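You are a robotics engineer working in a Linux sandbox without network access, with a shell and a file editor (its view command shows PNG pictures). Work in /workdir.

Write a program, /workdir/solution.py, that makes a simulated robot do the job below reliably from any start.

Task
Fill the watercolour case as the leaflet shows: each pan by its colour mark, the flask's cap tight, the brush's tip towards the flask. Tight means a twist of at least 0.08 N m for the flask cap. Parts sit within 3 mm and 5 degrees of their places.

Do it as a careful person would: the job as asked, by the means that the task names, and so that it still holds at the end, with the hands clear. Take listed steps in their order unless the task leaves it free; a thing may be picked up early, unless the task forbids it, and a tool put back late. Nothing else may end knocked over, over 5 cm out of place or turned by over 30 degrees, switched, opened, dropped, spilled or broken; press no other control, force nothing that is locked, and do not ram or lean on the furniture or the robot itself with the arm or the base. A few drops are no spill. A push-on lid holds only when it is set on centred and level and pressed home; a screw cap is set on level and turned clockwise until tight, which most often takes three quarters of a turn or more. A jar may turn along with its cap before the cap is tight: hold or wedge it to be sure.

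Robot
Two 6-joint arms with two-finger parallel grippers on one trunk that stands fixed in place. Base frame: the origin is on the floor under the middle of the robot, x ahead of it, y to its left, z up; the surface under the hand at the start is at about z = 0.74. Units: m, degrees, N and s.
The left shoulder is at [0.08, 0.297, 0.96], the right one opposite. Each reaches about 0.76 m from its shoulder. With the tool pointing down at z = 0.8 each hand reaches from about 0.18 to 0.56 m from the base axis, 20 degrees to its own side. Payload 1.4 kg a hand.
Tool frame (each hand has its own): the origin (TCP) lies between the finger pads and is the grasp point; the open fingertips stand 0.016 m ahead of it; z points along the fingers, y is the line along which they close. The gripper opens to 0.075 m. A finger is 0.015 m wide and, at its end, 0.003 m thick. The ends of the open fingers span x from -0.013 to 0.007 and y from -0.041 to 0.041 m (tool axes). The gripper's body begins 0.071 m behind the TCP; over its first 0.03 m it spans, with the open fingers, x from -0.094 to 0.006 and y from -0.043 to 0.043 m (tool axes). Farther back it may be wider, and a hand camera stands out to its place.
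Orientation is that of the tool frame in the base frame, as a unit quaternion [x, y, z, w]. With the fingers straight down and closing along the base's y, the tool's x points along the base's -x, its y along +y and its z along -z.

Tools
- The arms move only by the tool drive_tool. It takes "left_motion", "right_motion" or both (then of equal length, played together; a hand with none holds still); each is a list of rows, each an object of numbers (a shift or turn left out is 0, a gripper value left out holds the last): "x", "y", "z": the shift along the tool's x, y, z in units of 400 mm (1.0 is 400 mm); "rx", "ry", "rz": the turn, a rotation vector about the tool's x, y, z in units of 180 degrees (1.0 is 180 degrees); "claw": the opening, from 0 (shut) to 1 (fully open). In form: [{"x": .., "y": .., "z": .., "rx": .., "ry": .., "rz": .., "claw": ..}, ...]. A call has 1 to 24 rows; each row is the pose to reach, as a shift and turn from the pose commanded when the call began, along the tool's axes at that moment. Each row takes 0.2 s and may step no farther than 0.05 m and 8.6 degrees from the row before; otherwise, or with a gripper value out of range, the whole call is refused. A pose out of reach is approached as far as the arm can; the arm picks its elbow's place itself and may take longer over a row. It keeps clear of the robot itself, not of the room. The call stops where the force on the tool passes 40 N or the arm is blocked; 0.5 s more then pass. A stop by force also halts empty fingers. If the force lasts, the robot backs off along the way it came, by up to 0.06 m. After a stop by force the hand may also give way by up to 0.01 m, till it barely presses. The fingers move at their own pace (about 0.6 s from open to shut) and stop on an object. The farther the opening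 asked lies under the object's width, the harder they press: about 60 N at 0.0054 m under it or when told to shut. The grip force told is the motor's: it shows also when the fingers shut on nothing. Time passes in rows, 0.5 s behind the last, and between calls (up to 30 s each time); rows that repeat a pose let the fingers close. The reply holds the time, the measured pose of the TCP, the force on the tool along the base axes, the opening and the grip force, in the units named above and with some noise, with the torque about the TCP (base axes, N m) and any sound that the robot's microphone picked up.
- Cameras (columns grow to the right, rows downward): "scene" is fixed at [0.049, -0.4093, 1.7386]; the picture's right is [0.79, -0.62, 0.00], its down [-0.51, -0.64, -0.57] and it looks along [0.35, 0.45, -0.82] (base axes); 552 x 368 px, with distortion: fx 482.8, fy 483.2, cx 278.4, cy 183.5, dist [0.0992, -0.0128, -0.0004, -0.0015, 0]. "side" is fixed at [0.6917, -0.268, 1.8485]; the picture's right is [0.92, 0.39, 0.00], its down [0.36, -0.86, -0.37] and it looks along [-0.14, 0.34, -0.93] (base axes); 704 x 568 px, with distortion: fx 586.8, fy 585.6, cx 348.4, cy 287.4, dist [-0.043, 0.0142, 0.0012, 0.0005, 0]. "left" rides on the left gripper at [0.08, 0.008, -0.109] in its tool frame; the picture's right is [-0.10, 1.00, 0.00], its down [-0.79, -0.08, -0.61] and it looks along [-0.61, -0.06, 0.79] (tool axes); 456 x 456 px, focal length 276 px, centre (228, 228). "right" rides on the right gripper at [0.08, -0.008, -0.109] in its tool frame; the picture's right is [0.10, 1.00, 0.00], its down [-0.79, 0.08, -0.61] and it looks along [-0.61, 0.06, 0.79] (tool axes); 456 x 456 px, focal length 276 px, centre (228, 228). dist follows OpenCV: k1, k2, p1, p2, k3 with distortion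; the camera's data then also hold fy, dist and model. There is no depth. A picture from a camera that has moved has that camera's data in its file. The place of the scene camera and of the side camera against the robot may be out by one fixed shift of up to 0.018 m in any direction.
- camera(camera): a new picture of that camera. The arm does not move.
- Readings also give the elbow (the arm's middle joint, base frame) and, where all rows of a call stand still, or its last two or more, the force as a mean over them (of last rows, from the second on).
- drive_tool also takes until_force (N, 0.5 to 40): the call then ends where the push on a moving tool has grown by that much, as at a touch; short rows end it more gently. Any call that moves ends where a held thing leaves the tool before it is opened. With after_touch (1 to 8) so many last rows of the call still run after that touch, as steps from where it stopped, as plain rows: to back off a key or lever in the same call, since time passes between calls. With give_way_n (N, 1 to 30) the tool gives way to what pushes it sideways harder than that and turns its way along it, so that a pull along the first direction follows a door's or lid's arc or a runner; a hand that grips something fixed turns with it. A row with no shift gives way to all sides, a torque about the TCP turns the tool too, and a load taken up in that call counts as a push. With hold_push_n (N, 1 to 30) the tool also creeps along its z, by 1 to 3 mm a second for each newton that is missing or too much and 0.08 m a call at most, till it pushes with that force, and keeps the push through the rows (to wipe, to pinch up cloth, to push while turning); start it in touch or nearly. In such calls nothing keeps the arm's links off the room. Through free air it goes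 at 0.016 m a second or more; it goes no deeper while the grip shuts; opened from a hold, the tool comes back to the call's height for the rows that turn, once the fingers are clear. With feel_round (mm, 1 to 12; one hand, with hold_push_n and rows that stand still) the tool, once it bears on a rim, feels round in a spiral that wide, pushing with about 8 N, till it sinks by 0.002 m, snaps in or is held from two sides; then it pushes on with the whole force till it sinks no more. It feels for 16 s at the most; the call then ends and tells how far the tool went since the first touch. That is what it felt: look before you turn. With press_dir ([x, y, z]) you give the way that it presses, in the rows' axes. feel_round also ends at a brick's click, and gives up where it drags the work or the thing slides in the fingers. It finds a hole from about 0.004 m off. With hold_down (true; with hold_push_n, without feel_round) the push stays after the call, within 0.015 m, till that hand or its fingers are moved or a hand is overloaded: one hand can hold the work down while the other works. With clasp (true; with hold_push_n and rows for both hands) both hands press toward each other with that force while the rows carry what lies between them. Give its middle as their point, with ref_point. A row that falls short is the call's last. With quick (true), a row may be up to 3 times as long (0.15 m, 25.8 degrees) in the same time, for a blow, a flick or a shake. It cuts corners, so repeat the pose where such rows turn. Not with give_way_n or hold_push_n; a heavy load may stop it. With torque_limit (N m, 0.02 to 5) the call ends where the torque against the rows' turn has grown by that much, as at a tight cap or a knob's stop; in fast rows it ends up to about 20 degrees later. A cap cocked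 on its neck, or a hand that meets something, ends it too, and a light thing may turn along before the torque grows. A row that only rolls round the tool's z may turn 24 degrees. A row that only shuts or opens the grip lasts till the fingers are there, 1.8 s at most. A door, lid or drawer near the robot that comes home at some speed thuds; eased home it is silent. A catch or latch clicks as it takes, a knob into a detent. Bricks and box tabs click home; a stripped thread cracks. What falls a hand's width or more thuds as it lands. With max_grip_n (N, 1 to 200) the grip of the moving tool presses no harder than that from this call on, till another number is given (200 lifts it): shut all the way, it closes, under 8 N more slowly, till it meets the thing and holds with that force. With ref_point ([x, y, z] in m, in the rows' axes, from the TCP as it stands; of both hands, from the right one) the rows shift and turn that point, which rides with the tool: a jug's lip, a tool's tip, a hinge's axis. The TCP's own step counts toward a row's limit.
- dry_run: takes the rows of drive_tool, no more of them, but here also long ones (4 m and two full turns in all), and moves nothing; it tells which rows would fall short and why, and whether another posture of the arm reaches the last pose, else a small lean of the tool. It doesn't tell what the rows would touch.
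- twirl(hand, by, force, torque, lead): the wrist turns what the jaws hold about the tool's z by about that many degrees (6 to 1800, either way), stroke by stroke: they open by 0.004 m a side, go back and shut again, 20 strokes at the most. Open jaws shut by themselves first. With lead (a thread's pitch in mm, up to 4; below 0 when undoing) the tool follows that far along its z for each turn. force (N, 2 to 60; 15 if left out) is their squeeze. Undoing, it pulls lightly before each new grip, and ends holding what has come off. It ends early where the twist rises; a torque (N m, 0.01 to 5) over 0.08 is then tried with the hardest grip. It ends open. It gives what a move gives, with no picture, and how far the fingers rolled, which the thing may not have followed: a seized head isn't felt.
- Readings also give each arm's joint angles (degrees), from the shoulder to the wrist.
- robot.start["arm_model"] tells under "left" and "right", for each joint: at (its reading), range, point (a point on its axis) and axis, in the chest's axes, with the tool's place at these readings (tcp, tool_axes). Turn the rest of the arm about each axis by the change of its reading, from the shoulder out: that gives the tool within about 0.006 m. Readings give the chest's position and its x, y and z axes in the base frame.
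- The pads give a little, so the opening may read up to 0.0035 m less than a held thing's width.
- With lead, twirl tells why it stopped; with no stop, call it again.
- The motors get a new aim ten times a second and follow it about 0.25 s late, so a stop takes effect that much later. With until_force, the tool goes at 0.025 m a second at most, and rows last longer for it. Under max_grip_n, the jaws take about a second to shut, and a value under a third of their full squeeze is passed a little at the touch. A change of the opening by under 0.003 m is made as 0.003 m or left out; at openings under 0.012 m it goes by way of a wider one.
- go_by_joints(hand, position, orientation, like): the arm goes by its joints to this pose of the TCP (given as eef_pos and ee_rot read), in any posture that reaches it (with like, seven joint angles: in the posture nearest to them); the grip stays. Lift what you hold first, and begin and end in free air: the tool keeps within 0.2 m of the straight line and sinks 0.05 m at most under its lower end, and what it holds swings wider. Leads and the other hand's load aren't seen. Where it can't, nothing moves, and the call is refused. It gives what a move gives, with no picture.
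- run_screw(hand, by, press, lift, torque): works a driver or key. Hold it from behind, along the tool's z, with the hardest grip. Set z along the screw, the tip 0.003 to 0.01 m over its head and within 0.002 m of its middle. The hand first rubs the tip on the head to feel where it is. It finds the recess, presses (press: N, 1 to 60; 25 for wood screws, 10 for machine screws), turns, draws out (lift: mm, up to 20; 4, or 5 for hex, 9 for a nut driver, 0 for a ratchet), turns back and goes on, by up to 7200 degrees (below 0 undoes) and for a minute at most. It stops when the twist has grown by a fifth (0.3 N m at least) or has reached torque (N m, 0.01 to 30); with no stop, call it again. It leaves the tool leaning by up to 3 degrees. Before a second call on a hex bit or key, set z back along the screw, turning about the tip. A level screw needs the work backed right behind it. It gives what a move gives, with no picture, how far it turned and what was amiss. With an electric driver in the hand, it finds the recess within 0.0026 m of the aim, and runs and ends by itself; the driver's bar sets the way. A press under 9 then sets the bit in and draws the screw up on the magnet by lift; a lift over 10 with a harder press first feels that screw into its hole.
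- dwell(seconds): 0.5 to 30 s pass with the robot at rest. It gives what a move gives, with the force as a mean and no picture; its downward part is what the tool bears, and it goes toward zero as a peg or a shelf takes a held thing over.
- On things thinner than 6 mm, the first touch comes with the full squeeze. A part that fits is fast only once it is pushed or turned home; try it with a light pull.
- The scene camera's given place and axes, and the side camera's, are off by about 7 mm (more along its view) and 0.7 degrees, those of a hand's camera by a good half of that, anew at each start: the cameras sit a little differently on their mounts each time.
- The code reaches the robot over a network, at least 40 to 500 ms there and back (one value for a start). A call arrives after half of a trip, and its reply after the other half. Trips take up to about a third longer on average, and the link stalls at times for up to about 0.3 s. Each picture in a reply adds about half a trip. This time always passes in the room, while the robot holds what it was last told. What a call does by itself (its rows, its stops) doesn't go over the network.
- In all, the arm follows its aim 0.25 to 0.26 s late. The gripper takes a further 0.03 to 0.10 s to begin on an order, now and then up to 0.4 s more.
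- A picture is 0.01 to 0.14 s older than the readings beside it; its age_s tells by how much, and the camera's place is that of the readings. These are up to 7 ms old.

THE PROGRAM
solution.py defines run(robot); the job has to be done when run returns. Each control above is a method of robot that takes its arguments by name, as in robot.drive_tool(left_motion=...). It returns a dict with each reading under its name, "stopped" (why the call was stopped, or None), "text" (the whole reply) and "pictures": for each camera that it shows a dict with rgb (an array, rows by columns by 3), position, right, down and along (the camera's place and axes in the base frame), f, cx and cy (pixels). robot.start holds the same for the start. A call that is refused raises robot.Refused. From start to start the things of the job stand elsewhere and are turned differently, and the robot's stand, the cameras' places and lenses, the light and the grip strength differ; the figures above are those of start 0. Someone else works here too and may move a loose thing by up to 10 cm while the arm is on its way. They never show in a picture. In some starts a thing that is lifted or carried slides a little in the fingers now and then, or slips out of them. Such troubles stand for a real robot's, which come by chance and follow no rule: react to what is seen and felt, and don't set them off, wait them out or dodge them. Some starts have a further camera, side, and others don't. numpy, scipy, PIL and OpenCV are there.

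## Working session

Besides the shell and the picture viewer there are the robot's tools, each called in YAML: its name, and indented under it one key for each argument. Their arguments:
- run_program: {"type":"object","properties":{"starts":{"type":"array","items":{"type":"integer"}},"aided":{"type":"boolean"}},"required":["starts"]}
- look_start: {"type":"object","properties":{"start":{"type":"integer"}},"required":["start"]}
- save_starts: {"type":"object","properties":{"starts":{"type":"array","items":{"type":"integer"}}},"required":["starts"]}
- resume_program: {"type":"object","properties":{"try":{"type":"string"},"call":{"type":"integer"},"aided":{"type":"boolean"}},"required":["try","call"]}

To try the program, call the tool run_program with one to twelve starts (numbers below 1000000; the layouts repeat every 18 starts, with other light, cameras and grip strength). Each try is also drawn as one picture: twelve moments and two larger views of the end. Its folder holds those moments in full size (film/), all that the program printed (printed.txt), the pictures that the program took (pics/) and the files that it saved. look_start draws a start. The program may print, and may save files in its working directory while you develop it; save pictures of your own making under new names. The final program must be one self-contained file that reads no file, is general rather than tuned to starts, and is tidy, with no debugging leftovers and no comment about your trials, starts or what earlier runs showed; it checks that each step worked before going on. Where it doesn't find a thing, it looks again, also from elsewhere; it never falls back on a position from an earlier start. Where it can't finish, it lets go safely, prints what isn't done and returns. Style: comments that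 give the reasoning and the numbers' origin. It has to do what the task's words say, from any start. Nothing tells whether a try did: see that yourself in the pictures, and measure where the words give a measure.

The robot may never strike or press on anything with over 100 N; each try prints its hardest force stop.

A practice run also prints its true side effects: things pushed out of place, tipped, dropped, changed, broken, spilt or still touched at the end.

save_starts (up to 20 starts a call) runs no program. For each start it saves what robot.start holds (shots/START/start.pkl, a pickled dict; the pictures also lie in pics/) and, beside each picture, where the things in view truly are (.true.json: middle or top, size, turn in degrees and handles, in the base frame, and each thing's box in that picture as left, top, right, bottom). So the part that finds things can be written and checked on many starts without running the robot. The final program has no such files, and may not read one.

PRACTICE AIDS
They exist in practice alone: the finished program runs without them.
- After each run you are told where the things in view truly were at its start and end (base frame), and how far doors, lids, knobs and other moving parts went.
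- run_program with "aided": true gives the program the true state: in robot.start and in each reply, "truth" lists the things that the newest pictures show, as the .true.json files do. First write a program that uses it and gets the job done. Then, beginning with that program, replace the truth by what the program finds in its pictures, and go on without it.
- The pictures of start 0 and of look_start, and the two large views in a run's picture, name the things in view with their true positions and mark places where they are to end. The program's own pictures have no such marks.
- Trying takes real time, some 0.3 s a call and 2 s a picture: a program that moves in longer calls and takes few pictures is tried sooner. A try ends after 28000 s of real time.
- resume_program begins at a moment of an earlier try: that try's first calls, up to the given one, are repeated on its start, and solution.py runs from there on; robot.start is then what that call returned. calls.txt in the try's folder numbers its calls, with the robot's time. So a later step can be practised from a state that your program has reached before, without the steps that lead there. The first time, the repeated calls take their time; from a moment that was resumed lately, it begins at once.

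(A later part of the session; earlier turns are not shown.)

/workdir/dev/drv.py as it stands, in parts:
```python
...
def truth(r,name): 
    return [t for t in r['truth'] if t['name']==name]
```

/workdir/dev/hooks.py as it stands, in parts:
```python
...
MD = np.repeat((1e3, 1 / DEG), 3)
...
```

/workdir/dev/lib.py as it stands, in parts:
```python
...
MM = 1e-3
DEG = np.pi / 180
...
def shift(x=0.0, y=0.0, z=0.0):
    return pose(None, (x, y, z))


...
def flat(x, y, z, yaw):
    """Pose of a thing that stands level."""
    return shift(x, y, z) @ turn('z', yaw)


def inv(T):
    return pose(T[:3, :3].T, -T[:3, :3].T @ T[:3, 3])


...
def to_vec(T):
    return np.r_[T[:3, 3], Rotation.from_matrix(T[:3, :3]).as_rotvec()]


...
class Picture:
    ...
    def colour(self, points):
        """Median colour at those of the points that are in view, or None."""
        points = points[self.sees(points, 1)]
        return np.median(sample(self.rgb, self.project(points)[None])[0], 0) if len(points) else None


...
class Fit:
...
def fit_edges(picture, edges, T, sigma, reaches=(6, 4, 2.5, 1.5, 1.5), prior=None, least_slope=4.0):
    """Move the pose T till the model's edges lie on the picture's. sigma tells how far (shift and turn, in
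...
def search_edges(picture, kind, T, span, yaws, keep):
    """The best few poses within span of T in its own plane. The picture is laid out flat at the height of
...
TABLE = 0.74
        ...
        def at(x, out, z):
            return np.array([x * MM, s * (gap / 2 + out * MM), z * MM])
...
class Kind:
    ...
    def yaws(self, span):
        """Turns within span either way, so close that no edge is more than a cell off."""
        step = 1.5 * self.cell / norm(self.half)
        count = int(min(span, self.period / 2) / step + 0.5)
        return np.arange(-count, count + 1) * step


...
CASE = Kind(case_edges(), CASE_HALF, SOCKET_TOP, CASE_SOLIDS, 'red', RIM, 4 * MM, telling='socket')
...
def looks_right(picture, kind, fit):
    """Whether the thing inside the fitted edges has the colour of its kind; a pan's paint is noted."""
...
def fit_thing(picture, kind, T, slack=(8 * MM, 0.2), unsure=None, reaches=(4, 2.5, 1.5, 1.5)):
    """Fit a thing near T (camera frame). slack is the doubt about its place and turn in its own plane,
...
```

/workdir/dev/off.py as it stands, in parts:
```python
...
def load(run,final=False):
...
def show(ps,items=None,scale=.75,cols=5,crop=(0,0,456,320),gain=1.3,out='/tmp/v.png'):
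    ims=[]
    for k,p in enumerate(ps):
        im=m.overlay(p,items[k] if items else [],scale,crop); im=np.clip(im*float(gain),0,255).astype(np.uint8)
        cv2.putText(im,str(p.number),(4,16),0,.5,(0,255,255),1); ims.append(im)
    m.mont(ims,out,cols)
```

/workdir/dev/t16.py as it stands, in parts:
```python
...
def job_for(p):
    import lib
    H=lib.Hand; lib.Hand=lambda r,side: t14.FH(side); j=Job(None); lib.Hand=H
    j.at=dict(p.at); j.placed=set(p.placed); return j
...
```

```bash
cd /workdir; cat parts/p7_job.py parts/p8_steps.py
```

```text
# ---------------------------------------------------------------- handling

class Handler(Planner):
    """Taking, carrying and setting down loose things, and dragging the big ones."""

    HOVER = 0.045          # from this far above a grasp the thing shows whole, ahead of the fingertips

    def settle(self, hand, T, tolerance=1.5 * MM, tries=3):
        """Friction leaves the tool a little off; what is missing is added to the command."""
        for _ in range(tries):
            miss = T[:3, 3] - hand.pose[:3, 3]
            if norm(miss) < tolerance or norm(miss) > 0.012:
                break
            hand.drive([shift(*0.8 * miss) @ hand.command] * 2)
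        return norm(T[:3, 3] - hand.pose[:3, 3])

    def close_on(self, hold):
        """From above the thing, go down and shut the fingers. True if they hold its width."""
        hand, T = hold.hand, self.at[hold.name] @ hold.taken
        if hand.move(hand.lifted(T, 0.022), T, speed=0.05):
            self.settle(hand, T)
            hand.fingers(0)
            if self.holds(hold):
                # The pads square the thing up and centre it; in their own plane it stays as it stood.
                off = to_vec(inv(T) @ hand.pose) * (1, 0, 1, 0, 1, 0)
                hold.grasp = hold.expected = hold.grasp @ from_vec(off)
                return True
        self.let_go(hold)
        return False

    @staticmethod
    def holds(hold):
        """The pads give, so that the opening reads up to 3.5 mm under the width."""
        return -4 * MM < hold.hand.gap - hold.width < 2.5 * MM

    def opening(self, hold, T):
        """As wide as the neighbours of the thing allow with the tool at T."""
        wide = [gap for gap in hold.width + np.array([22, 16, 11]) * MM if self.clearance(T, gap, hold.name) > 3 * MM]
        return hold.opening if hold.kind is CASE else (*wide, hold.opening)[0]

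    def let_go(self, hold):
        hold.hand.fingers(self.opening(hold, hold.hand.pose))
        hold.hand.rise(self.HOVER, 0.05)

    def pick(self, name, choose):
        """Take the thing in the way that choose() gives, after a last look at it; None if there is no way."""
        for _ in range(6):
            hold = choose() if name in self.at else None
            if hold is None:
                return None
            hand, before = hold.hand, self.at[name]
            self.use(hand)
            hand.travel(hand.lifted(before @ hold.taken, self.HOVER), gap=self.opening(hold, before @ hold.taken))
            picture = hand.look()
            if not (self.see_askew(picture, name) if before[2, 3] > TABLE + 0.009 and KINDS[name] is not BRUSH else
                    self.see(picture, name, 0.02, 12 * DEG) or self.see(picture, name, 0.13, np.pi) or self.search(hand, name)):
                return None
            change = inv(before) @ self.at[name]
            if norm(change[:2, 3]) > 0.02 or abs(yaw_of(change)) > 12 * DEG or norm(hand.pose[:2, 3] - before[:2, 3]) > 0.08:
                continue
            if self.close_on(hold):
                hand.rise(0.025, 0.05)
                if self.holds(hold):
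                    self.see_held(hold, hand.look())
                    return hold
                self.let_go(hold)
        return None

    def see_held(self, hold, picture):
        """Measure how the thing sits in the fingers. It can slide and swing between them, but hardly sideways."""
        across = abs(hold.grasp[:3, 1])
        sigma = np.r_[(2 - 1.6 * across) * (1, 1, 0.6) * MM, (0.5 + across) * DEG]
        T, prior = (inv(grasp @ hold.hand.calibration.mount) for grasp in (hold.grasp, hold.expected))
        roll = inv(T) @ facing(T) if hold.kind is BRUSH else np.eye(4)
        slides = [shift(*hold.grasp[:3, :3] @ (x, 0, z)) for x, z in np.array([(0, 0), (4, 0), (-4, 0), (0, 4), (0, -4)]) * MM]
        fits = [fit_edges(picture, hold.kind.edges, T @ slid @ roll, sigma, (5, 3, 1.5, 1.5), prior @ roll) for slid in slides]
        fit = max(fits, key=lambda fit: fit.count)
        if fit.share > 0.4 and fit.count >= 12:
            hold.grasp = inv(hold.hand.calibration.mount @ fit.T @ inv(roll))
            self.at[hold.name] = hold.pose
            return fit
        return None

    def carry(self, hold, goal):
        """To the goal, just high enough to clear what lies under the way: should it slip, it won't fall far."""
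        hand, T = hold.hand, goal @ hold.grasp
        way = np.array([level(step @ inv(hold.grasp)) for step in [hand.pose] + hand.route(T, 0)])
        tops = [at[2, 3] + max(centre[2] + half[2] for centre, half in KINDS[name].solids) for name, at in self.at.items()
                if name != hold.name and room(way, hold.kind.half, apply(at, KINDS[name].footprint)).min() < 0.03]
        hand.travel(T, max(tops + [TABLE + PAN_TOP]) + 0.016 + T[2, 3] - goal[2, 3])
        self.at[hold.name] = hold.pose
        return self.holds(hold)

    def set_down(self, hold, spot):
        """Put the thing on the table, pressing a little so that it surely stands."""
        hand, T = hold.hand, spot @ hold.grasp
        hand.move(hand.lifted(T, 0.01), shift(z=-2 * MM) @ T, speed=0.04)
        self.at[hold.name] = flat(*hold.pose[:2, 3], spot[2, 3], yaw_of(hold.pose))
        self.let_go(hold)

    def put_back(self, hold):
        """Empty the hand: what it still holds goes to the nearest free spot."""
        if self.holds(hold):
            spots, costs = self.free_spots(hold.name, [])
            spots = spots[:, None] @ np.array([np.eye(4), turn('z', np.pi)])
            costs = costs[:, None] + strain(hold.hand, spots @ hold.grasp)
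            spot = spots[np.unravel_index(costs.argmin(), costs.shape)]
            if self.carry(hold, shift(z=0.02) @ spot):
                return self.set_down(hold, spot)
        self.let_go(hold)

    def set_aside(self, name, keep_off=(), for_grasp=False):
        """Move the thing to a free spot, one from which it goes well into the case if for_grasp."""
        def choose():
            spots, costs = self.free_spots(name, list(keep_off))
            costs = costs + np.minimum(self.ease(name, spots), np.inf if for_grasp else 4) * (1.0 if for_grasp else 0.3)
            best = np.argsort(costs)[:150]
            return self.plan(name, spots[best], False, costs[best]) if len(best) else None

        if KINDS[name] is INSERT and (hold := choose()):
            self.make_room(name, hold.goal[None])
        hold = self.pick(name, choose)
        if hold and self.carry(hold, shift(z=0.02) @ hold.goal):
            self.set_down(hold, hold.goal)
            return True
        return False

    def make_room(self, name, poses):
        """Set aside the small things that this one would meet in those poses."""
        swept = [apply(T, KINDS[name].footprint) for T in (*poses[:-1:4], poses[-1])]
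        return all([self.set_aside(other, swept) for other in self.blockers(name, poses, 0.02) if KINDS[other] in self.SMALL])

    def bring_case(self):
        """Drag the empty or part-filled case to where both arms reach into it. True if it was moved."""
        moved = False
        for _ in range(8):
            way, blockers = self.case_route()
            if way is None:
                break
            if blockers:
                self.make_room('case', way)
                if self.blockers('case', way, 0.012):
                    continue
            hold, way = self.case_handle(way)
            if hold is None:
                break
            hand = hold.hand
            if not self.view_case(hand) or norm(to_vec(inv(way[0]) @ self.at['case']) * (1, 1, 0, 0, 0, 0.15)) > 0.025:
                continue
            hand.travel(hand.lifted(self.at['case'] @ hold.taken, self.HOVER), gap=hold.opening)
            if self.see_base(hand.look(), shift(*hold.taken[:3, 3])) and self.close_on(hold):
                grip = inv(self.at['case']) @ hand.pose
                hand.follow([flat(*T[:2, 3], self.at['case'][2, 3], yaw_of(T)) @ grip for T in way[1:]])
                self.set_case(hand.pose @ inv(grip))
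                self.case_moves, moved = self.case_moves + 1, True
                self.let_go(hold)
            self.view_case(hand)
        return moved

    def pull_insert(self):
        """Hook the shut fingers into a pocket and draw the insert along the table, towards the arm."""
        hand = self.nearer('insert')
        for _ in range(3):
            now = self.at['insert']
            inward = np.arctan2(*(ARM_BASE[hand.side][:2] - now[:2, 3])[::-1])
            length = max(0.06, norm(ARM_BASE[hand.side][:2] - now[:2, 3]) - 0.5)
            ways = [(abs(angle) / 40, slide(now, shift(*apply(turn('z', inward + angle * DEG), (length / np.cos(angle * DEG), 0, 0))) @ now))
                    for angle in range(-40, 41, 10)]
            way = min(ways, key=lambda way: way[0] + self.toll(self.blockers('insert', way[1], 0.02)))[1]
            self.make_room('insert', way)
            pull = way[-1, :3, 3] - now[:3, 3]
            options = []
            for pocket, swing, lean in itertools.product(POCKETS, range(-90, 91, 30), range(0, 46, 5)):
                tips = apply(now, (*pocket, 2.5 * MM))
                T = shift(*tips) @ turn('z', hand.azimuth(tips)) @ turn('y', -lean * DEG) @ tool_pose((0, 0, 0), swing * DEG)
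                T = shift(z=TIP_HALF * np.sin(lean * DEG)) @ T @ shift(z=-FINGERTIP)
                arm = tips - now[:3, 3]          # pulled ahead of its middle, the insert trails without turning
                cost = strain(hand, T) + strain(hand, shift(*pull) @ T) + (lean / 30) ** 2 + 4 * (1 - unit(arm) @ unit(pull))
                options.append((cost, T))
            T = next((T for cost, T in sorted(options, key=lambda option: option[0])
                      if np.isfinite(cost) and self.clearance(T, 0.0, None) > 1.5 * MM), None)
            if T is None:
                return False
            self.use(hand)
            hand.travel(hand.lifted(T, self.HOVER), gap=0)
            if not (self.see(hand.look(), 'insert', 0.025, 12 * DEG)):
                if not self.search(hand, 'insert'):
                    return False
                continue
            T = self.at['insert'] @ inv(now) @ T
            hand.move(hand.lifted(T, 0.02), T, speed=0.05)
            self.settle(hand, T)
            hand.move(shift(*pull) @ T, speed=0.05)
            hand.rise(self.HOVER, 0.05)
            self.at['insert'] = shift(*pull) @ self.at['insert']
            return self.search(hand, 'insert')
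        return False


# ---------------------------------------------------------------- the job

class Job(Handler):
    # How far above its place each kind first meets the case: pins, pocket, socket, neck and cradles.
    ENTRY = {INSERT: 11.6 * MM, PAN: PLATE, FLASK: SOCKET_TOP - FLOOR, CAP: FLASK_TOP - CAP_SEAT, BRUSH: 6 * MM}

    def aim(self, hold, place, height):
        """Bring the held thing that far above its place, by pictures that show both."""
        hand = hold.hand
        for _ in range(4):
            picture = hand.look()
            self.see_held(hold, picture)
            self.at[hold.name] = hold.pose
            if not self.see_base(picture, place):
                hand.rise(0.06)
                if not self.see_case(hand.look()):
                    return False
            T = shift(z=height) @ self.at['case'] @ place @ hold.grasp
            off = norm(to_vec(inv(T) @ hand.pose) * np.repeat((1, 0.1), 3))
            if off < 7 * MM:
                return True
            if hand.margin(T) < 0.5 * DEG:
                return False
            if off > 0.02:
                self.carry(hold, T @ inv(hold.grasp))
            else:
                hand.move(T, speed=0.05)
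        return False

    def above(self, hold, goal):
        """How far the held thing is above the goal."""
        return hold.pose[2, 3] - goal[2, 3]

    def lower(self, hold, goal):
        """Straight down into the place."""
        hand, T = hold.hand, goal @ hold.grasp
        over = shift(z=self.ENTRY[hold.kind] + 3 * MM) @ T
        hand.move(over, speed=0.04)
        self.settle(hand, over, 1 * MM)
        hand.move(shift(z=-3 * MM) @ T, speed=0.03)
        return self.above(hold, goal) < 4 * MM

    def tip_in(self, hold, goal):
        """A square foot has 0.5 mm of play, less than the arm can aim. So it is tilted till one corner is
        3 mm lower than the next, that corner is dipped in well clear of the walls and slid against them."""
        hand, kind, ways = hold.hand, hold.kind, []
        rim = shift(z=self.ENTRY[kind]) @ goal
        for sx, sy in itertools.product((1, -1), repeat=2):
            corner = shift(*kind.half * (sx, sy))
            tilt = np.array([0, 0, 0, *(1.5 * MM / kind.half[::-1] * (-sy, sx)), 0])

            def held(out, depth, share):
                return rim @ corner @ shift(out * sx, out * sy, -depth) @ from_vec(share * tilt) @ inv(corner)

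            way = [held(-2 * MM, -6 * MM, 1), held(-2 * MM, 4 * MM, 1), held(2.5 * MM, 4.5 * MM, 1),
                   held(1.5 * MM, self.ENTRY[kind] + 1.5 * MM, 0)]
            tools = np.array(way) @ hold.grasp
            gap = min(self.clearance(T, hold.width, hold.name) for T in (tools[1], between(tools[1], tools[2], 0.5)))
            if kind is PAN:
                gap = min(gap, self.distances(apply(way[0], kind.footprint), hold.name).min())
            ways.append((strain(hand, tools).max() + max(0, 4 * MM - gap) / MM, tools))
        tools = min(ways, key=lambda way: way[0])[1]
        hand.move(shift(z=8 * MM) @ tools[0], tools[0], speed=0.04)
        self.settle(hand, tools[0])
        hand.move(tools[1], speed=0.025)
        hand.move(tools[2], speed=0.012)
        hand.move(tools[3], speed=0.04)
        return self.above(hold, goal) < 4 * MM

    def tip_on(self, hold, goal):
        """The cap has as little play. Tilted by 12 degrees, its low side hooks 2 mm over the neck and is drawn
        against it; the flask is loose enough in its socket to centre itself."""
        hand, ways = hold.hand, []
        neck = shift(z=self.ENTRY[CAP]) @ goal
        for side in (1, -1):
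            low = side * unit(hold.grasp[:3, 1] * (1, 1, 0))          # towards a finger, so that the pads bear the tilt

            def held(out, depth, tilt):
                return neck @ from_vec(np.r_[out * low - depth * UP, tilt * np.cross(UP, low)])

            way = [held(3 * MM, -7 * MM, 12 * DEG), held(3 * MM, 1 * MM, 12 * DEG), held(-3 * MM, 1.5 * MM, 12 * DEG),
                   held(-1.5 * MM, 2 * MM, 0), held(0, self.ENTRY[CAP] + 3 * MM, 0)]
            tools = np.array(way) @ hold.grasp
            ways.append((strain(hand, tools).max(), tools))
        tools = min(ways, key=lambda way: way[0])[1]
        hand.move(shift(z=8 * MM) @ tools[0], tools[0], speed=0.04)
        self.settle(hand, tools[0])
        for T, speed in zip(tools[1:], (0.025, 0.012, 0.04, 0.02)):
            hand.move(T, speed=speed)
            print('   tip_on', to_vec(inv(goal) @ hold.pose) * MD)
        return self.above(hold, goal) < 4.5 * MM

    def screw(self, hold):
        hand = hold.hand
        for _ in range(3):
            hand.call(hand.robot.twirl, hand=hand.side, by=720, force=15, torque=0.15, lead=3)
            if 'twist' in hand.reply['text']:
                return True
        return False

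    def sits(self, picture, name):
        """Whether the picture shows the thing in its place. One that rests on a rim is so tilted or raised
        that a third of its edges miss."""
        kind, place = KINDS[name], self.places[name]
        if not self.see_base(picture, place):
            return False
        T = inv(picture.T) @ self.at['case'] @ place
        T = facing(T) if kind is BRUSH else T
        top = self.at['case'][2, 3] + place[2, 3] + kind.height
        view = picture.without([body for body in self.bodies(name) if body[:, 2].max() > top + 2 * MM])
        edges = kind.edges.above(self.ENTRY[kind] + 2 * MM) if kind in (PAN, FLASK) else kind.edges
        sigma = np.array([(2 if kind is BRUSH else 0.7) * MM, 0.7 * MM, 0.5 * MM, 0.5 * DEG, 0.5 * DEG, 1 * DEG])
        fit = self.fit = fit_edges(view, edges, T, sigma, (4, 2, 1.5, 1.5))
        self.off = inv(T) @ fit.T
        return (fit.share > 0.82 and fit.whole > 0.4 and norm((inv(T) @ fit.T)[:3, 3]) < 2.3 * MM
                and looks_right(view, kind, fit) and is_named(name, fit))

    def check(self, hand, name, near=True):
        """Look whether the thing sits in its place: from where the hand is, if that is near, and from elsewhere."""
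        self.placed.discard(name)
        self.at[name] = self.at['case'] @ self.places[name]
        views = [T for _, T in viewpoints(hand, self.at[name][:3, 3], self.at[name][2, 3] + np.array([0.08, 0.11]), row=150)]
        for T in ([None] * near + views[:25:12])[:3]:
            if T is not None:
                hand.travel(T, gap=Hand.FULL_GAP)
            if self.sits(hand.look(), name):
                self.placed.add(name)
                self.set_case(self.at['case'])
                return True
        return False

    def put_in(self, hold):
        """Seat the held thing and let go of it."""
        hand, place = hold.hand, inv(self.at['case']) @ hold.goal
        height = self.ENTRY[hold.kind] + 18 * MM
        self.carry(hold, shift(z=height) @ hold.goal)
        for _ in range(3):
            if not (self.holds(hold) and self.aim(hold, place, height)):
                break
            goal = self.at['case'] @ place
            if {PAN: self.tip_in, FLASK: self.tip_in, CAP: self.tip_on}.get(hold.kind, self.lower)(hold, goal):
                tight = hold.kind is not CAP or self.screw(hold)
                self.let_go(hold)
                return self.check(hand, hold.name) and tight
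            hand.move(shift(z=height) @ goal @ hold.grasp, speed=0.05)
        self.put_back(hold)
        return False

    def install(self, name):
        hold = self.pick(name, lambda: self.plan(name, self.at['case'] @ self.variants(name), True))
        return bool(hold) and self.put_in(hold)

    def bring_within_reach(self, name):
        """There is no one grasp that takes the thing from where it is into its place; change that."""
        return self.set_aside(name, for_grasp=True) or (name == 'insert' and self.pull_insert())

    def achieve(self, name):
        for _ in range(6):
            if name not in self.at:
                return False
            if self.plan(name, self.at['case'] @ self.variants(name), True) is None:
                if not self.bring_within_reach(name):
                    return False
            elif self.install(name):
                return True
        return False

    def inspect(self):
        """A look at the whole; what is in doubt there is looked at closely."""
        hand = self.nearer('case')
        self.use(hand)
        for _, T in viewpoints(hand, self.at['case'][:3, 3], TABLE + np.array([0.15, 0.19]))[:1]:
            hand.travel(T, gap=Hand.FULL_GAP)
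        picture = hand.look()
        self.see_case(picture)
        for name in [name for name in self.places if name in self.placed and not self.sits(picture, name)]:
            hand = self.nearer(name)
            self.use(hand)
            self.check(hand, name, False)

    def work(self):
        self.survey()
        if 'case' not in self.at:
            return
        if self.bring_case():
            self.calibrate(4)
        for _ in range(3):
            for name in self.places:
                base = 'insert' if name in PAINTS else 'flask' if name == 'cap' else None
                if name not in self.placed and base in (None, *self.placed):
                    self.achieve(name)
            self.inspect()
            if len(self.placed) == len(self.places):
                return


def run(robot):
    job = Job(robot)
    job.work()
    job.use(None)
    missing = [name for name in job.places if name not in job.placed]
    print('Not done: ' + ', '.join(missing) if missing else 'The case is filled.')
```

```bash
cd /workdir; cat dev/hooks.py dev/x7.py dev/off.py dev/m.py dev/t16.py dev/ed.py; ls runs; ls runs/022_start101 | head -20
```

```text
# ======== dev hooks
import pickle, time, sys, json, glob, types
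np.set_printoptions(linewidth=200, suppress=True, precision=1)
MD = np.repeat((1e3, 1 / DEG), 3)
PICS = []; STATES = {}; CALLS = [0]; DEPTH = [0]; LAST = {}
class Counted:
    def __init__(self, robot): self.r = robot; self.Refused = robot.Refused; self.start = robot.start
    def __getattr__(self, name):
        f = getattr(self.r, name)
        def g(**k):
            r = f(**k); CALLS[0] += 1
            if r.get('truth'): LAST['truth'] = r['truth']
            if r.get('t'): LAST['t'] = r['t']
            if r.get('stopped'): say('STOPPED', name, r['stopped'])
            if name in ('twirl',): say([l for l in r['text'].split('\n') if not l.startswith(('left', 'right', 'chest'))], {k: v for k, v in r.items() if k not in ('text', 'truth', 'pictures') and not k.startswith(('left', 'right', 'chest'))})
            return r
        return g
def say(*a): print(f"{CALLS[0]:4d} " + ' ' * DEPTH[0] + ' '.join(str(x) for x in a))
def fp(T): return f'({T[0,3]*1e3:.1f},{T[1,3]*1e3:.1f},{T[2,3]*1e3-740:.1f},{yaw_of(T)/DEG:.1f})'
def fmt(x):
    if isinstance(x, Hold): return f'<{x.name} {x.hand.side} w{x.width*1e3:.0f} lean{np.degrees(np.arccos(np.clip(-x.taken[2,2],-1,1))):.0f} c{x.cost:.1f} gap{x.hand.gap*1e3:.1f}>'
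    if isinstance(x, Hand): return x.side
    if isinstance(x, Picture): return f'p{x.number}'
    if isinstance(x, Fit): return f'fit{x.count}/{x.share:.2f}'
    if isinstance(x, np.ndarray): return fp(x) if x.shape == (4, 4) else (f'way{len(x)}{fp(x[-1])}' if x.ndim == 3 else str(x))
    if isinstance(x, (float, np.floating)): return f'{x*1e3:.1f}m'
    if isinstance(x, (list, tuple)): return '[' + ','.join(fmt(y) for y in x[:6] if not (isinstance(y, np.ndarray) and y.ndim == 2 and y.shape != (4, 4))) + ']'
    if callable(x): return ''
    return str(x)
def trace(cls, name, enter=False, after=None):
    f = getattr(cls, name)
    def g(self, *a, **k):
        if enter: say('>', name, *map(fmt, a)); DEPTH[0] += 1
        old = a[0].grasp if name == 'see_held' else None
        try: r = f(self, *a, **k)
        finally:
            if enter: DEPTH[0] -= 1
        extra = to_vec(a[0].grasp @ inv(old)) * MD if old is not None else (after(self, a, r) if after else '')
        say('<' if enter else '', name, *([] if enter else map(fmt, a)), '=', fmt(r), extra)
        return r
    setattr(cls, name, g)
_look = Hand.look
def _logged_look(self):
    p = _look(self)
    PICS.append(p); p.number = len(PICS) - 1; p.gap = self.gap; p.values = self.calibration.values; p.fingers = bool(self.calibration.fingers)
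    p.at = dict(LAST['job'].at) if 'job' in LAST else None; p.placed = set(LAST['job'].placed) if 'job' in LAST else None; p.truth = LAST.pop('truth', None); p.mask = p.clear.copy()
    return p
Hand.look = _logged_look
def checkpoint(job, tag):
    rs = [h.robot for h in job.hands]
    for h in job.hands: h.robot = None; h.reply = {k: v for k, v in h.reply.items() if k not in ('pictures', 'truth')}
    STATES[CALLS[0]] = pickle.dumps(dict(job=plain(job), calls=CALLS[0]))
    for h, r in zip(job.hands, rs): h.robot = r
    say('CHECKPOINT', tag)
def plain(o):
    if isinstance(o, (Scene, Hand, Calibration, Fit)): return ('OBJ', type(o).__name__, {k: plain(v) for k, v in o.__dict__.items() if k != 'robot'})
    if isinstance(o, list): return [plain(x) for x in o]
    if isinstance(o, tuple): return tuple(plain(x) for x in o)
    return o
def unplain(o):
    if isinstance(o, tuple) and len(o) == 3 and isinstance(o[0], str) and o[0] == 'OBJ':
        x = object.__new__(globals()['Job' if o[1] in ('Handler', 'Job') and 'Job' in globals() else o[1]]); x.__dict__.update({k: unplain(v) for k, v in o[2].items()}); return x
    if isinstance(o, list): return [unplain(x) for x in o]
    if isinstance(o, tuple): return tuple(unplain(x) for x in o)
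    return o
def restore(robot, run, call):
    D = pickle.loads(pickle.load(open(glob.glob(f'/workdir/runs/{run}*/states.pkl')[0], 'rb'))[call])
    job = unplain(D['job']); CALLS[0] = call
    for h in job.hands: h.robot = robot
    job.robot = robot; LAST['job'] = job
    return job
def dump(extra=None):
    pickle.dump(STATES, open('states.pkl', 'wb'))
    pickle.dump(dict(extra=extra, pics=[dict(rgb=p.raw, given=p.given, q=p.q, side=p.calibration.side, gap=p.gap, clear=np.packbits(p.mask), at=p.at, placed=p.placed, truth=p.truth,
        values=p.values, gain=p.calibration.gain, fingers=p.fingers, mount=p.calibration.given_mount) for p in PICS]), open('log.pkl', 'wb'))
def cal(job):
    for h in job.hands:
        c = h.calibration
        say(h.side, bool(c.fingers), len(c.views), 'off', c.values[:6] / DEG, 'mount', c.values[6:12] * MD, round(c.values[12] * 1e3, 1), 'rms', (c.misses * MD).std(0) if hasattr(c, 'misses') else None)
def true_of(name):
    t = PICS[-1].truth
    if not t: return ''
    t = t['things'] if isinstance(t, dict) else t
    at = LAST['job'].at.get(name)
    t = [x for x in t if x['name'].endswith('pan' if name in PAINTS else name)]
    if not t or at is None: return ''
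    x = min(t, key=lambda x: norm(np.array(x['centre'][:2]) - at[:2, 3]))
    return f"true({x['centre'][0]*1e3:.0f},{x['centre'][1]*1e3:.0f},{x['foot_top_z'][0]*1e3-740:.0f},{x['yaw']:.0f},t{x['tilt']})"
for n in ('pick', 'set_aside', 'bring_case', 'pull_insert', 'search'): trace(Handler, n, True)
for n in ('see_held', 'close_on', 'case_route', 'carry'): trace(Handler, n)
trace(Handler, 'settle', after=lambda s, a, r: (a[0].pose[:3, 3] - a[1][:3, 3]) * 1e3)
trace(Handler, 'see', after=lambda s, a, r: fp(s.at[a[1]]) + true_of(a[1]))
trace(Handler, 'see_base', after=lambda s, a, r: fp(s.at['case']) + true_of('case'))
trace(Handler, 'view_case', after=lambda s, a, r: fp(s.at['case']) + true_of('case'))
trace(Handler, 'calibrate', after=lambda s, a, r: cal(s))
trace(Handler, 'survey', after=lambda s, a, r: {k: fp(T) for k, T in s.at.items()})
for n in ('install', 'put_in'): trace(Job, n, True)
trace(Job, 'aim')
trace(Job, 'lower', after=lambda s, a, r: to_vec(inv(a[1]) @ a[0].pose) * MD)
trace(Job, 'tip_in', after=lambda s, a, r: to_vec(inv(a[1]) @ a[0].pose) * MD)
trace(Job, 'sits', after=lambda s, a, r: f"{fmt(s.__dict__.pop('fit', None))} {to_vec(s.__dict__.pop('off', np.eye(4))) * MD} {true_of(a[1])}")
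trace(Job, 'tip_on', after=lambda s, a, r: to_vec(inv(a[1]) @ a[0].pose) * MD); trace(Job, 'screw'); trace(Job, 'put_back', True); trace(Job, 'achieve', True)
trace(Job, 'see_askew')

trace(Job, 'inspect', True)
for n in ('survey', 'bring_case', 'calibrate', 'achieve'):
    def _wrap(n=n, f=getattr(Job, n)):
        def g(self, *a, **k):
            r = f(self, *a, **k)
            if DEPTH[0] == 0: checkpoint(self, f"{n} {a} t={LAST.get('t')} cpu={time.process_time():.0f}")
            return r
        setattr(Job, n, g)
    _wrap()
_init = Job.__init__
def _logged_init(self, robot):
    _init(self, robot); LAST['job'] = self
Job.__init__ = _logged_init
_run = run
def run(robot):
    try: _run(Counted(robot))
    finally: dump()
from lib import *
import pickle,m,time,glob
np.set_printoptions(linewidth=200,suppress=True,precision=2)
MD=np.repeat((1e3,1/DEG),3)
def load(run,final=False):
    f=glob.glob(f'/workdir/runs/{run}*/log.pkl')[0]
    D=pickle.load(open(f,'rb')); out=[]
    last={e['side']:e['values'] for e in D['pics']}
    for k,e in enumerate(D['pics']):
        c=Calibration(e['side'],e['mount']); c.values=last[e['side']] if final else e['values']; c.fingers=final or e.get('fingers'); c.gain=e.get('gain',np.ones(3))
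        G=e['given']; p=Picture(dict(rgb=e['rgb'],right=G[:3,0],down=G[:3,1],along=G[:3,2],position=G[:3,3],f=276.2,cx=228,cy=228),c)
        p.clear=np.unpackbits(e['clear']).reshape(456,456).copy(); p.gap=e['gap']; p.number=k; p.at=e.get('at'); p.placed=e.get('placed'); p.truth=e.get('truth'); out.append(p)
    return out,D['extra']
def show(ps,items=None,scale=.75,cols=5,crop=(0,0,456,320),gain=1.3,out='/tmp/v.png'):
    ims=[]
    for k,p in enumerate(ps):
        im=m.overlay(p,items[k] if items else [],scale,crop); im=np.clip(im*float(gain),0,255).astype(np.uint8)
        cv2.putText(im,str(p.number),(4,16),0,.5,(0,255,255),1); ims.append(im)
    m.mont(ims,out,cols)
import cv2,numpy as np,sys
def mont(files,out,cols=3,size=None):
    ims=[cv2.imread(f) if isinstance(f,str) else f for f in files]
    if size: ims=[cv2.resize(i,size,interpolation=cv2.INTER_AREA) for i in ims]
    h=max(i.shape[0] for i in ims); w=max(i.shape[1] for i in ims)
    rows=(len(ims)+cols-1)//cols
    M=np.zeros((rows*h,cols*w,3),np.uint8)
    for k,i in enumerate(ims):
        r,c=divmod(k,cols); M[r*h:r*h+i.shape[0],c*w:c*w+i.shape[1]]=i
    cv2.imwrite(out,M)
def logmont(path,out='/tmp/v.png',sel=None,cols=4,scale=1.0):
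    import pickle
    L=pickle.load(open(path,'rb')); ims=[]
    for k,e in enumerate(L):
        if sel is not None and k not in sel: continue
        t,c,r=e[:3]
        im=r['pictures'][c]['rgb'][...,::-1].copy()
        s=scale*456/im.shape[1]
        im=cv2.resize(im,None,fx=s,fy=s,interpolation=cv2.INTER_CUBIC if s>1 else cv2.INTER_AREA)
        cv2.putText(im,f'{k} {t}',(4,16),0,.5,(0,255,255),1); ims.append(im)
    mont(ims,out,cols)
def overlay(pic,items,scale=2,crop=None):
    import lib
    im=np.clip(pic.rgb,0,255).astype(np.uint8)[...,::-1].copy()
    im[pic.clear==0]=(im[pic.clear==0]*.6+np.array([40,0,40])).astype(np.uint8)
    im=cv2.resize(im,None,fx=scale,fy=scale,interpolation=cv2.INTER_CUBIC)
    for model,T,col in items:
        e=model; idx,px,n=lib.edge_pixels(pic,T,e)
        for u in px: cv2.circle(im,tuple(np.rint(((u+.5)*scale-.5)*8).astype(int)),6,col,-1,cv2.LINE_AA,3)
    if crop is not None:
        x0,y0,x1,y1=[int(v*scale) for v in crop]; im=im[max(y0,0):y1,max(x0,0):x1]
    return im
def lm(path,out='/tmp/v.png',sel=None,cols=4,scale=1.0,gain=1.0,crop=None):
    import pickle
    L=pickle.load(open(path,'rb')); ims=[]
    for k,e in enumerate(L):
        if sel is not None and k not in sel: continue
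        im=np.clip(e['pic']['rgb'][...,::-1]*float(gain),0,255).astype(np.uint8)
        s=scale*456/im.shape[1]
        if crop: im=im[crop[1]:crop[3],crop[0]:crop[2]]
        im=cv2.resize(im,None,fx=s,fy=s,interpolation=cv2.INTER_CUBIC if s>1 else cv2.INTER_AREA)
        cv2.putText(im,f"{k} {e['tag']}",(4,16),0,.5,(0,255,255),1); ims.append(im)
    mont(ims,out,cols)
from off import *
import t14,sys
def job_for(p):
    import lib
    H=lib.Hand; lib.Hand=lambda r,side: t14.FH(side); j=Job(None); lib.Hand=H
    j.at=dict(p.at); j.placed=set(p.placed); return j
if __name__=='__main__':
  ps,_=load('019'); qs,_=load('018')
  sel=[(qs[3],'red'),(ps[4],'yellow'),(ps[13],'orange'),(ps[17],'red'),(ps[22],'purple'),(ps[33],'blue'),(ps[38],'green'),(ps[43],'brown')]
  ims=[]
  for p,n in sel:
    j=job_for(p); j.see_base(p,j.places[n]); T=inv(p.T)@j.at['case']@j.places[n]
    u=p.project(T[:3,3]+0); x,y=int(u[0]),int(u[1])-10
    ims.append(m.overlay(p,[(PAN.edges,T,(0,255,0))],3,(x-50,y-45,x+50,y+45)))
  m.mont(ims,'/tmp/v.png',4)
def sub(f,*pairs):
    f=f if f.startswith('/') else '/workdir/parts/'+f
    s=open(f).read()
    for a,b in zip(pairs[::2],pairs[1::2]):
        assert a in s,(f,a); s=s.replace(a,b)
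    open(f,'w').write(s)
def cut(f,a,b,new):
    f=f if f.startswith('/') else '/workdir/parts/'+f
    s=open(f).read(); i=s.index(a); j=s.index(b,i) if b else len(s)
    open(f,'w').write(s[:i]+new+s[j:])
002_start12
003_start12
004_start12
005_start12
006_start12
007_start1
007_start5
008_start5
009_start5
010_start5
011_start8
012_start8
013_start19
013_start20
014_start5
015_start5
016_start0
017_start0
018_start0
019_start0
020_start0
021_start0
022_start101
022_start102
022_start103
calls.txt
film
film.png
log.pkl
pics
printed.txt
solution.py
states.pkl
```

```bash
cd /workdir; cut -c1-200 runs/022_start101/printed.txt | head -40; cd dev; python -c "
from off import *
ps,_=load('022_start101')
show(ps[16:40],scale=.55,cols=6,gain=1.0)
print([ (p.number,p.calibration.side) for p in ps[14:45]], ps[20].calibration.gain, ps[30].calibration.gain)
"
```

```text
  73 left True 0 off [0. 0. 0. 0. 0. 0.] mount [-5.6  2.4  1.2 -0.   0.  -0.3] 0.0 rms [0. 0. 0. 0. 0. 0.]
  73 right True 7 off [ 0.   0.  -0.3 -0.7 -1.7 -1.6] mount [-0.7  3.1  2.8  0.3  0.1 -0.3] -1.4 rms [1.  1.1 1.  0.1 0.1 0.1]
  73  calibrate 7 = None None
  73 CHECKPOINT calibrate (7,) t=114.1 cpu=6
  73  survey = None {'case': '(608.3,-25.9,0.0,147.0)', 'insert': '(638.9,304.2,8.7,-107.5)', 'flask': '(572.4,-270.1,-0.5,33.4)', 'cap': '(546.0,-340.4,-0.4,0.1)', 'brush': '(670.5,-318.0,16.2,-126.3
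  73 CHECKPOINT survey () t=114.1 cpu=22
  73 > bring_case
  73   case_route = [way32(360.0,10.0,0.0,-173.0),[orange,blue]] 
  73  > set_aside orange []
  73   > pick orange 
  75     see p32 orange 20.0m 209.4m = True (411.2,95.6,2.1,56.7)true(411,108,0,59,t0)
  78     settle left (411.2,95.6,23.6,0.0) = 0.7m [-0.3 -0.4 -0.5]
  79     close_on <orange left w21 lean0 c1.5 gap20.0> = True 
  81     see_held <orange left w21 lean0 c1.5 gap20.0> p33 = fit39/0.85 [-0.2 -2.6  0.4  3.4 -0.1  0.1]
  81   < pick = <orange left w21 lean0 c1.5 gap20.0> 
  82    carry <orange left w21 lean0 c1.5 gap20.0> (410.0,160.0,20.0,120.0) = True 
  85  < set_aside = True 
  85  > set_aside blue []
  85   > pick blue 
  87     see p34 blue 20.0m 209.4m = False (503.6,135.0,1.7,-61.0)true(490,167,0,-59,t0)
  87     see p34 blue 130.0m 3141.6m = True (493.3,159.6,0.4,-61.0)true(490,167,0,-59,t0)
  89     see p35 blue 20.0m 209.4m = True (491.5,161.3,2.2,-61.1)true(490,167,0,-59,t0)
  92     settle left (491.5,161.3,23.7,0.0) = 1.4m [-0.  -0.5 -1.2]
  93     close_on <blue left w21 lean0 c1.5 gap20.4> = True 
  95     see_held <blue left w21 lean0 c1.5 gap20.0> p36 = fit39/0.93 [ 0.3  1.3  0.9 -1.6  0.5 -0.7]
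  95   < pick = <blue left w21 lean0 c1.5 gap20.0> 
  96    carry <blue left w21 lean0 c1.5 gap20.0> (490.0,240.0,20.0,0.0) = True 
  99  < set_aside = True 
 102   view_case right = True (608.4,-26.0,0.0,146.8)true(601,-21,0,147,t0)
 104   see_base p38 (76.9,81.5,-709.3,0.0) = True (607.4,-24.7,-0.1,147.0)true(601,-21,0,147,t0)
 105   settle right (498.5,-51.1,30.5,-33.0) = 0.9m [-0.7 -0.5 -0.4]
 106   close_on <case right w7 lean10 c-6.6 gap6.7> = True 
 112   view_case right = True (393.5,1.9,0.0,-178.6)true(388,3,0,-179,t0)
 112   case_route = [None,[]] 
 112 < bring_case = True 
 112 CHECKPOINT bring_case () t=202.7 cpu=26
 134 left True 0 off [0. 0. 0. 0. 0. 0.] mount [-5.7  2.4  1.3 -0.   0.  -0.3] 0.0 rms [0. 0. 0. 0. 0. 0.]
 134 right True 11 off [ 0.3 -0.  -0.2 -0.8 -1.8 -1.6] mount [-0.8  3.1  2.8  0.3  0.  -0.4] -1.2 rms [0.8 1.1 1.1 0.1 0.1 0.1]
 134  calibrate 4 = None None
 134 CHECKPOINT calibrate (4,) t=247.5 cpu=28
[(14, 'left'), (15, 'left'), (16, 'right'), (17, 'right'), (18, 'right'), (19, 'right'), (20, 'right'), (21, 'right'), (22, 'right'), (23, 'right'), (24, 'left'), (25, 'left'), (26, 'left'), (27, 'left'), (28, 'left'), (29, 'left'), (30, 'left'), (31, 'left'), (32, 'left'), (33, 'left'), (34, 'left'), (35, 'left'), (36, 'left'), (37, 'right'), (38, 'right'), (39, 'right'), (40, 'left'), (41, 'left'), (42, 'left'), (43, 'left'), (44, 'left')] [0.85 0.92 0.97] [0.96 1.01 1.06]
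```

View /tmp/v.png

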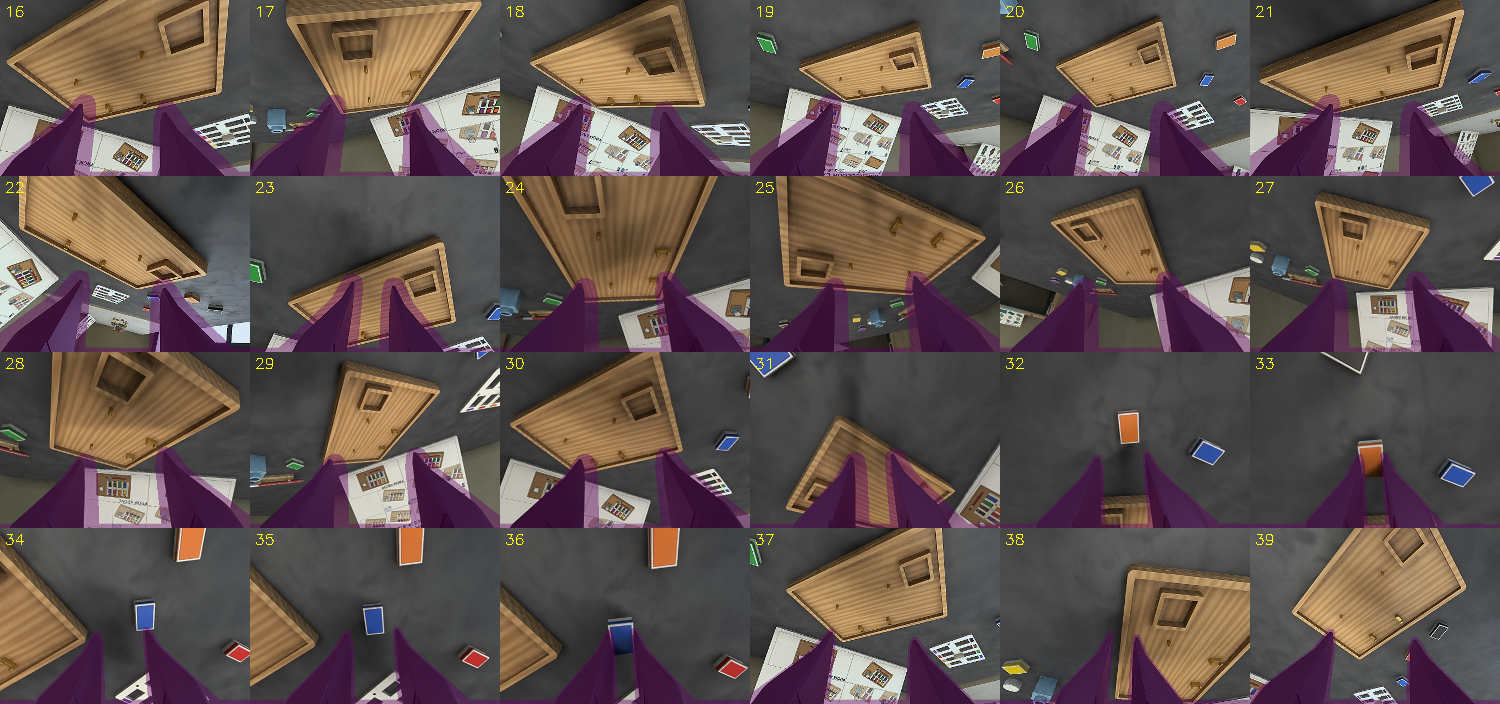

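```bash
cd /workdir/dev; cat > /tmp/a.py <<'E'
import sys; sys.path.insert(0,'/workdir/dev')
from t16 import *
ps,_=load('022_start101')
for k in [17,24,25,26,27,28,29,30,40,41,42]:
    p=ps[k]; j=job_for(p); p.calibration.fingers=None if k<32 else True
    G=inv(p.T)@j.at['case']
    out=[]
    for T in search_edges(p,CASE,G,0.04,CASE.yaws(8*DEG),2):
        fit=fit_thing(p,CASE,T,reaches=(6,4,2.5,1.5,1.5))
        out.append((round(fit.share,2),round(fit.whole,2),looks_right(p,CASE,fit),fit.colour.round(),(to_vec(inv(G)@fit.T)*MD).round(1)))
    print(k,out[:1])
E
python /tmp/a.py
```

```text
17 [(0.99, np.float64(0.83), np.True_, array([191., 155., 106.], dtype=float32), array([ 5.6,  0.6, -1.3,  0.8, -0.2, -0.3]))]
24 [(0.29, np.float64(0.21), np.True_, array([133., 101.,  69.], dtype=float32), array([-28.5,   5.8,  -0.4,  -0.6,  -0.7,  -2.3]))]
25 [(0.34, np.float64(0.28), np.True_, array([134., 101.,  66.], dtype=float32), array([-22.2,   7.6,  -2.5,   1.4,   2.2,  -6.2]))]
26 [(0.46, np.float64(0.44), np.True_, array([166., 129.,  85.], dtype=float32), array([ 2.2,  8.5,  3.3,  0.1,  0.7, -3.6]))]
27 [(0.45, np.float64(0.45), np.True_, array([171., 131.,  88.], dtype=float32), array([-39.5,   6.1,   2.6,  -1.7,   1.7,  -0.9]))]
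28 [(0.37, np.float64(0.35), np.True_, array([161., 122.,  80.], dtype=float32), array([-21.7,  23.4,   0.1,   3. ,   0.5,  -2.6]))]
29 [(0.47, np.float64(0.44), np.True_, array([156., 120.,  81.], dtype=float32), array([-7.4, 27.3,  0.5, -0.2,  2.3, -0.8]))]
30 [(0.41, np.float64(0.38), np.True_, array([155., 119.,  79.], dtype=float32), array([-27.4,  10.6,  -2.7,   0.4,   0.8,  -0.1]))]
40 [(0.31, np.float64(0.25), np.True_, array([133., 101.,  69.], dtype=float32), array([-6.9, 30.6, -2.1,  0.4, -0.1, -3.8]))]
41 [(0.41, np.float64(0.39), np.True_, array([145., 108.,  70.], dtype=float32), array([ 1. ,  3.3, -1. ,  1. ,  0.8, -3. ]))]
42 [(0.41, np.float64(0.39), np.True_, array([166., 128.,  84.], dtype=float32), array([-12. ,  27.7,   5.1,  -0.1,  -1. ,  -4.6]))]
```

```bash
cd /workdir/dev; cat > /tmp/a.py <<'E'
import sys; sys.path.insert(0,'/workdir/dev')
from t16 import *
ps,_=load('022_start101')
sel=[ps[k] for k in (24,25,26,27,28,30)]
items=[]
for p in sel:
    t=[x for x in (p.truth['things'] if isinstance(p.truth,dict) else p.truth) if x['name'].endswith('case')][0]
    C=flat(*t['centre'][:2],TABLE,t['yaw']*DEG)
    p.calibration.fingers=None
    G=inv(p.T)@C
    best=None
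    import itertools,time
    t0=time.time()
    for dx,dy,dz in itertools.product((-20,0,20),repeat=3):
        fit=fit_edges(p,CASE.edges,G@shift(dx*MM,dy*MM,dz*MM),np.array([.02,.02,.02,5*DEG,5*DEG,5*DEG]),(16,12,8,5,2.5,1.5,1.5))
        if best is None or fit.count>best.count: best=fit
    print(p.number,best.share,to_vec(inv(G)@best.T)*MD,time.time()-t0)
    items.append([(CASE.edges,G,(0,0,255)),(CASE.edges,best.T,(0,255,0))])
show(sel,items,scale=1,cols=3,gain=1)
E
python /tmp/a.py
```

```text
24 0.6033755274261603 [-28.7    9.08   5.26  -0.63   4.2   -2.15] 0.5639388561248779
25 1.0 [-12.54   3.51  13.76  -0.91   5.02  -2.01] 0.6014091968536377
26 1.0 [-6.44  1.79 14.4  -2.18  4.83 -1.81] 0.6576251983642578
27 0.9943019943019943 [-7.97 16.15 23.64 -1.19  4.15 -2.05] 0.6842308044433594
28 0.9626865671641791 [-5.42 18.85 17.   -0.6   3.74 -1.93] 0.5986044406890869
30 0.5693950177935944 [-30.35  20.06  28.36  -1.06   3.62  -1.12] 0.6182003021240234
```

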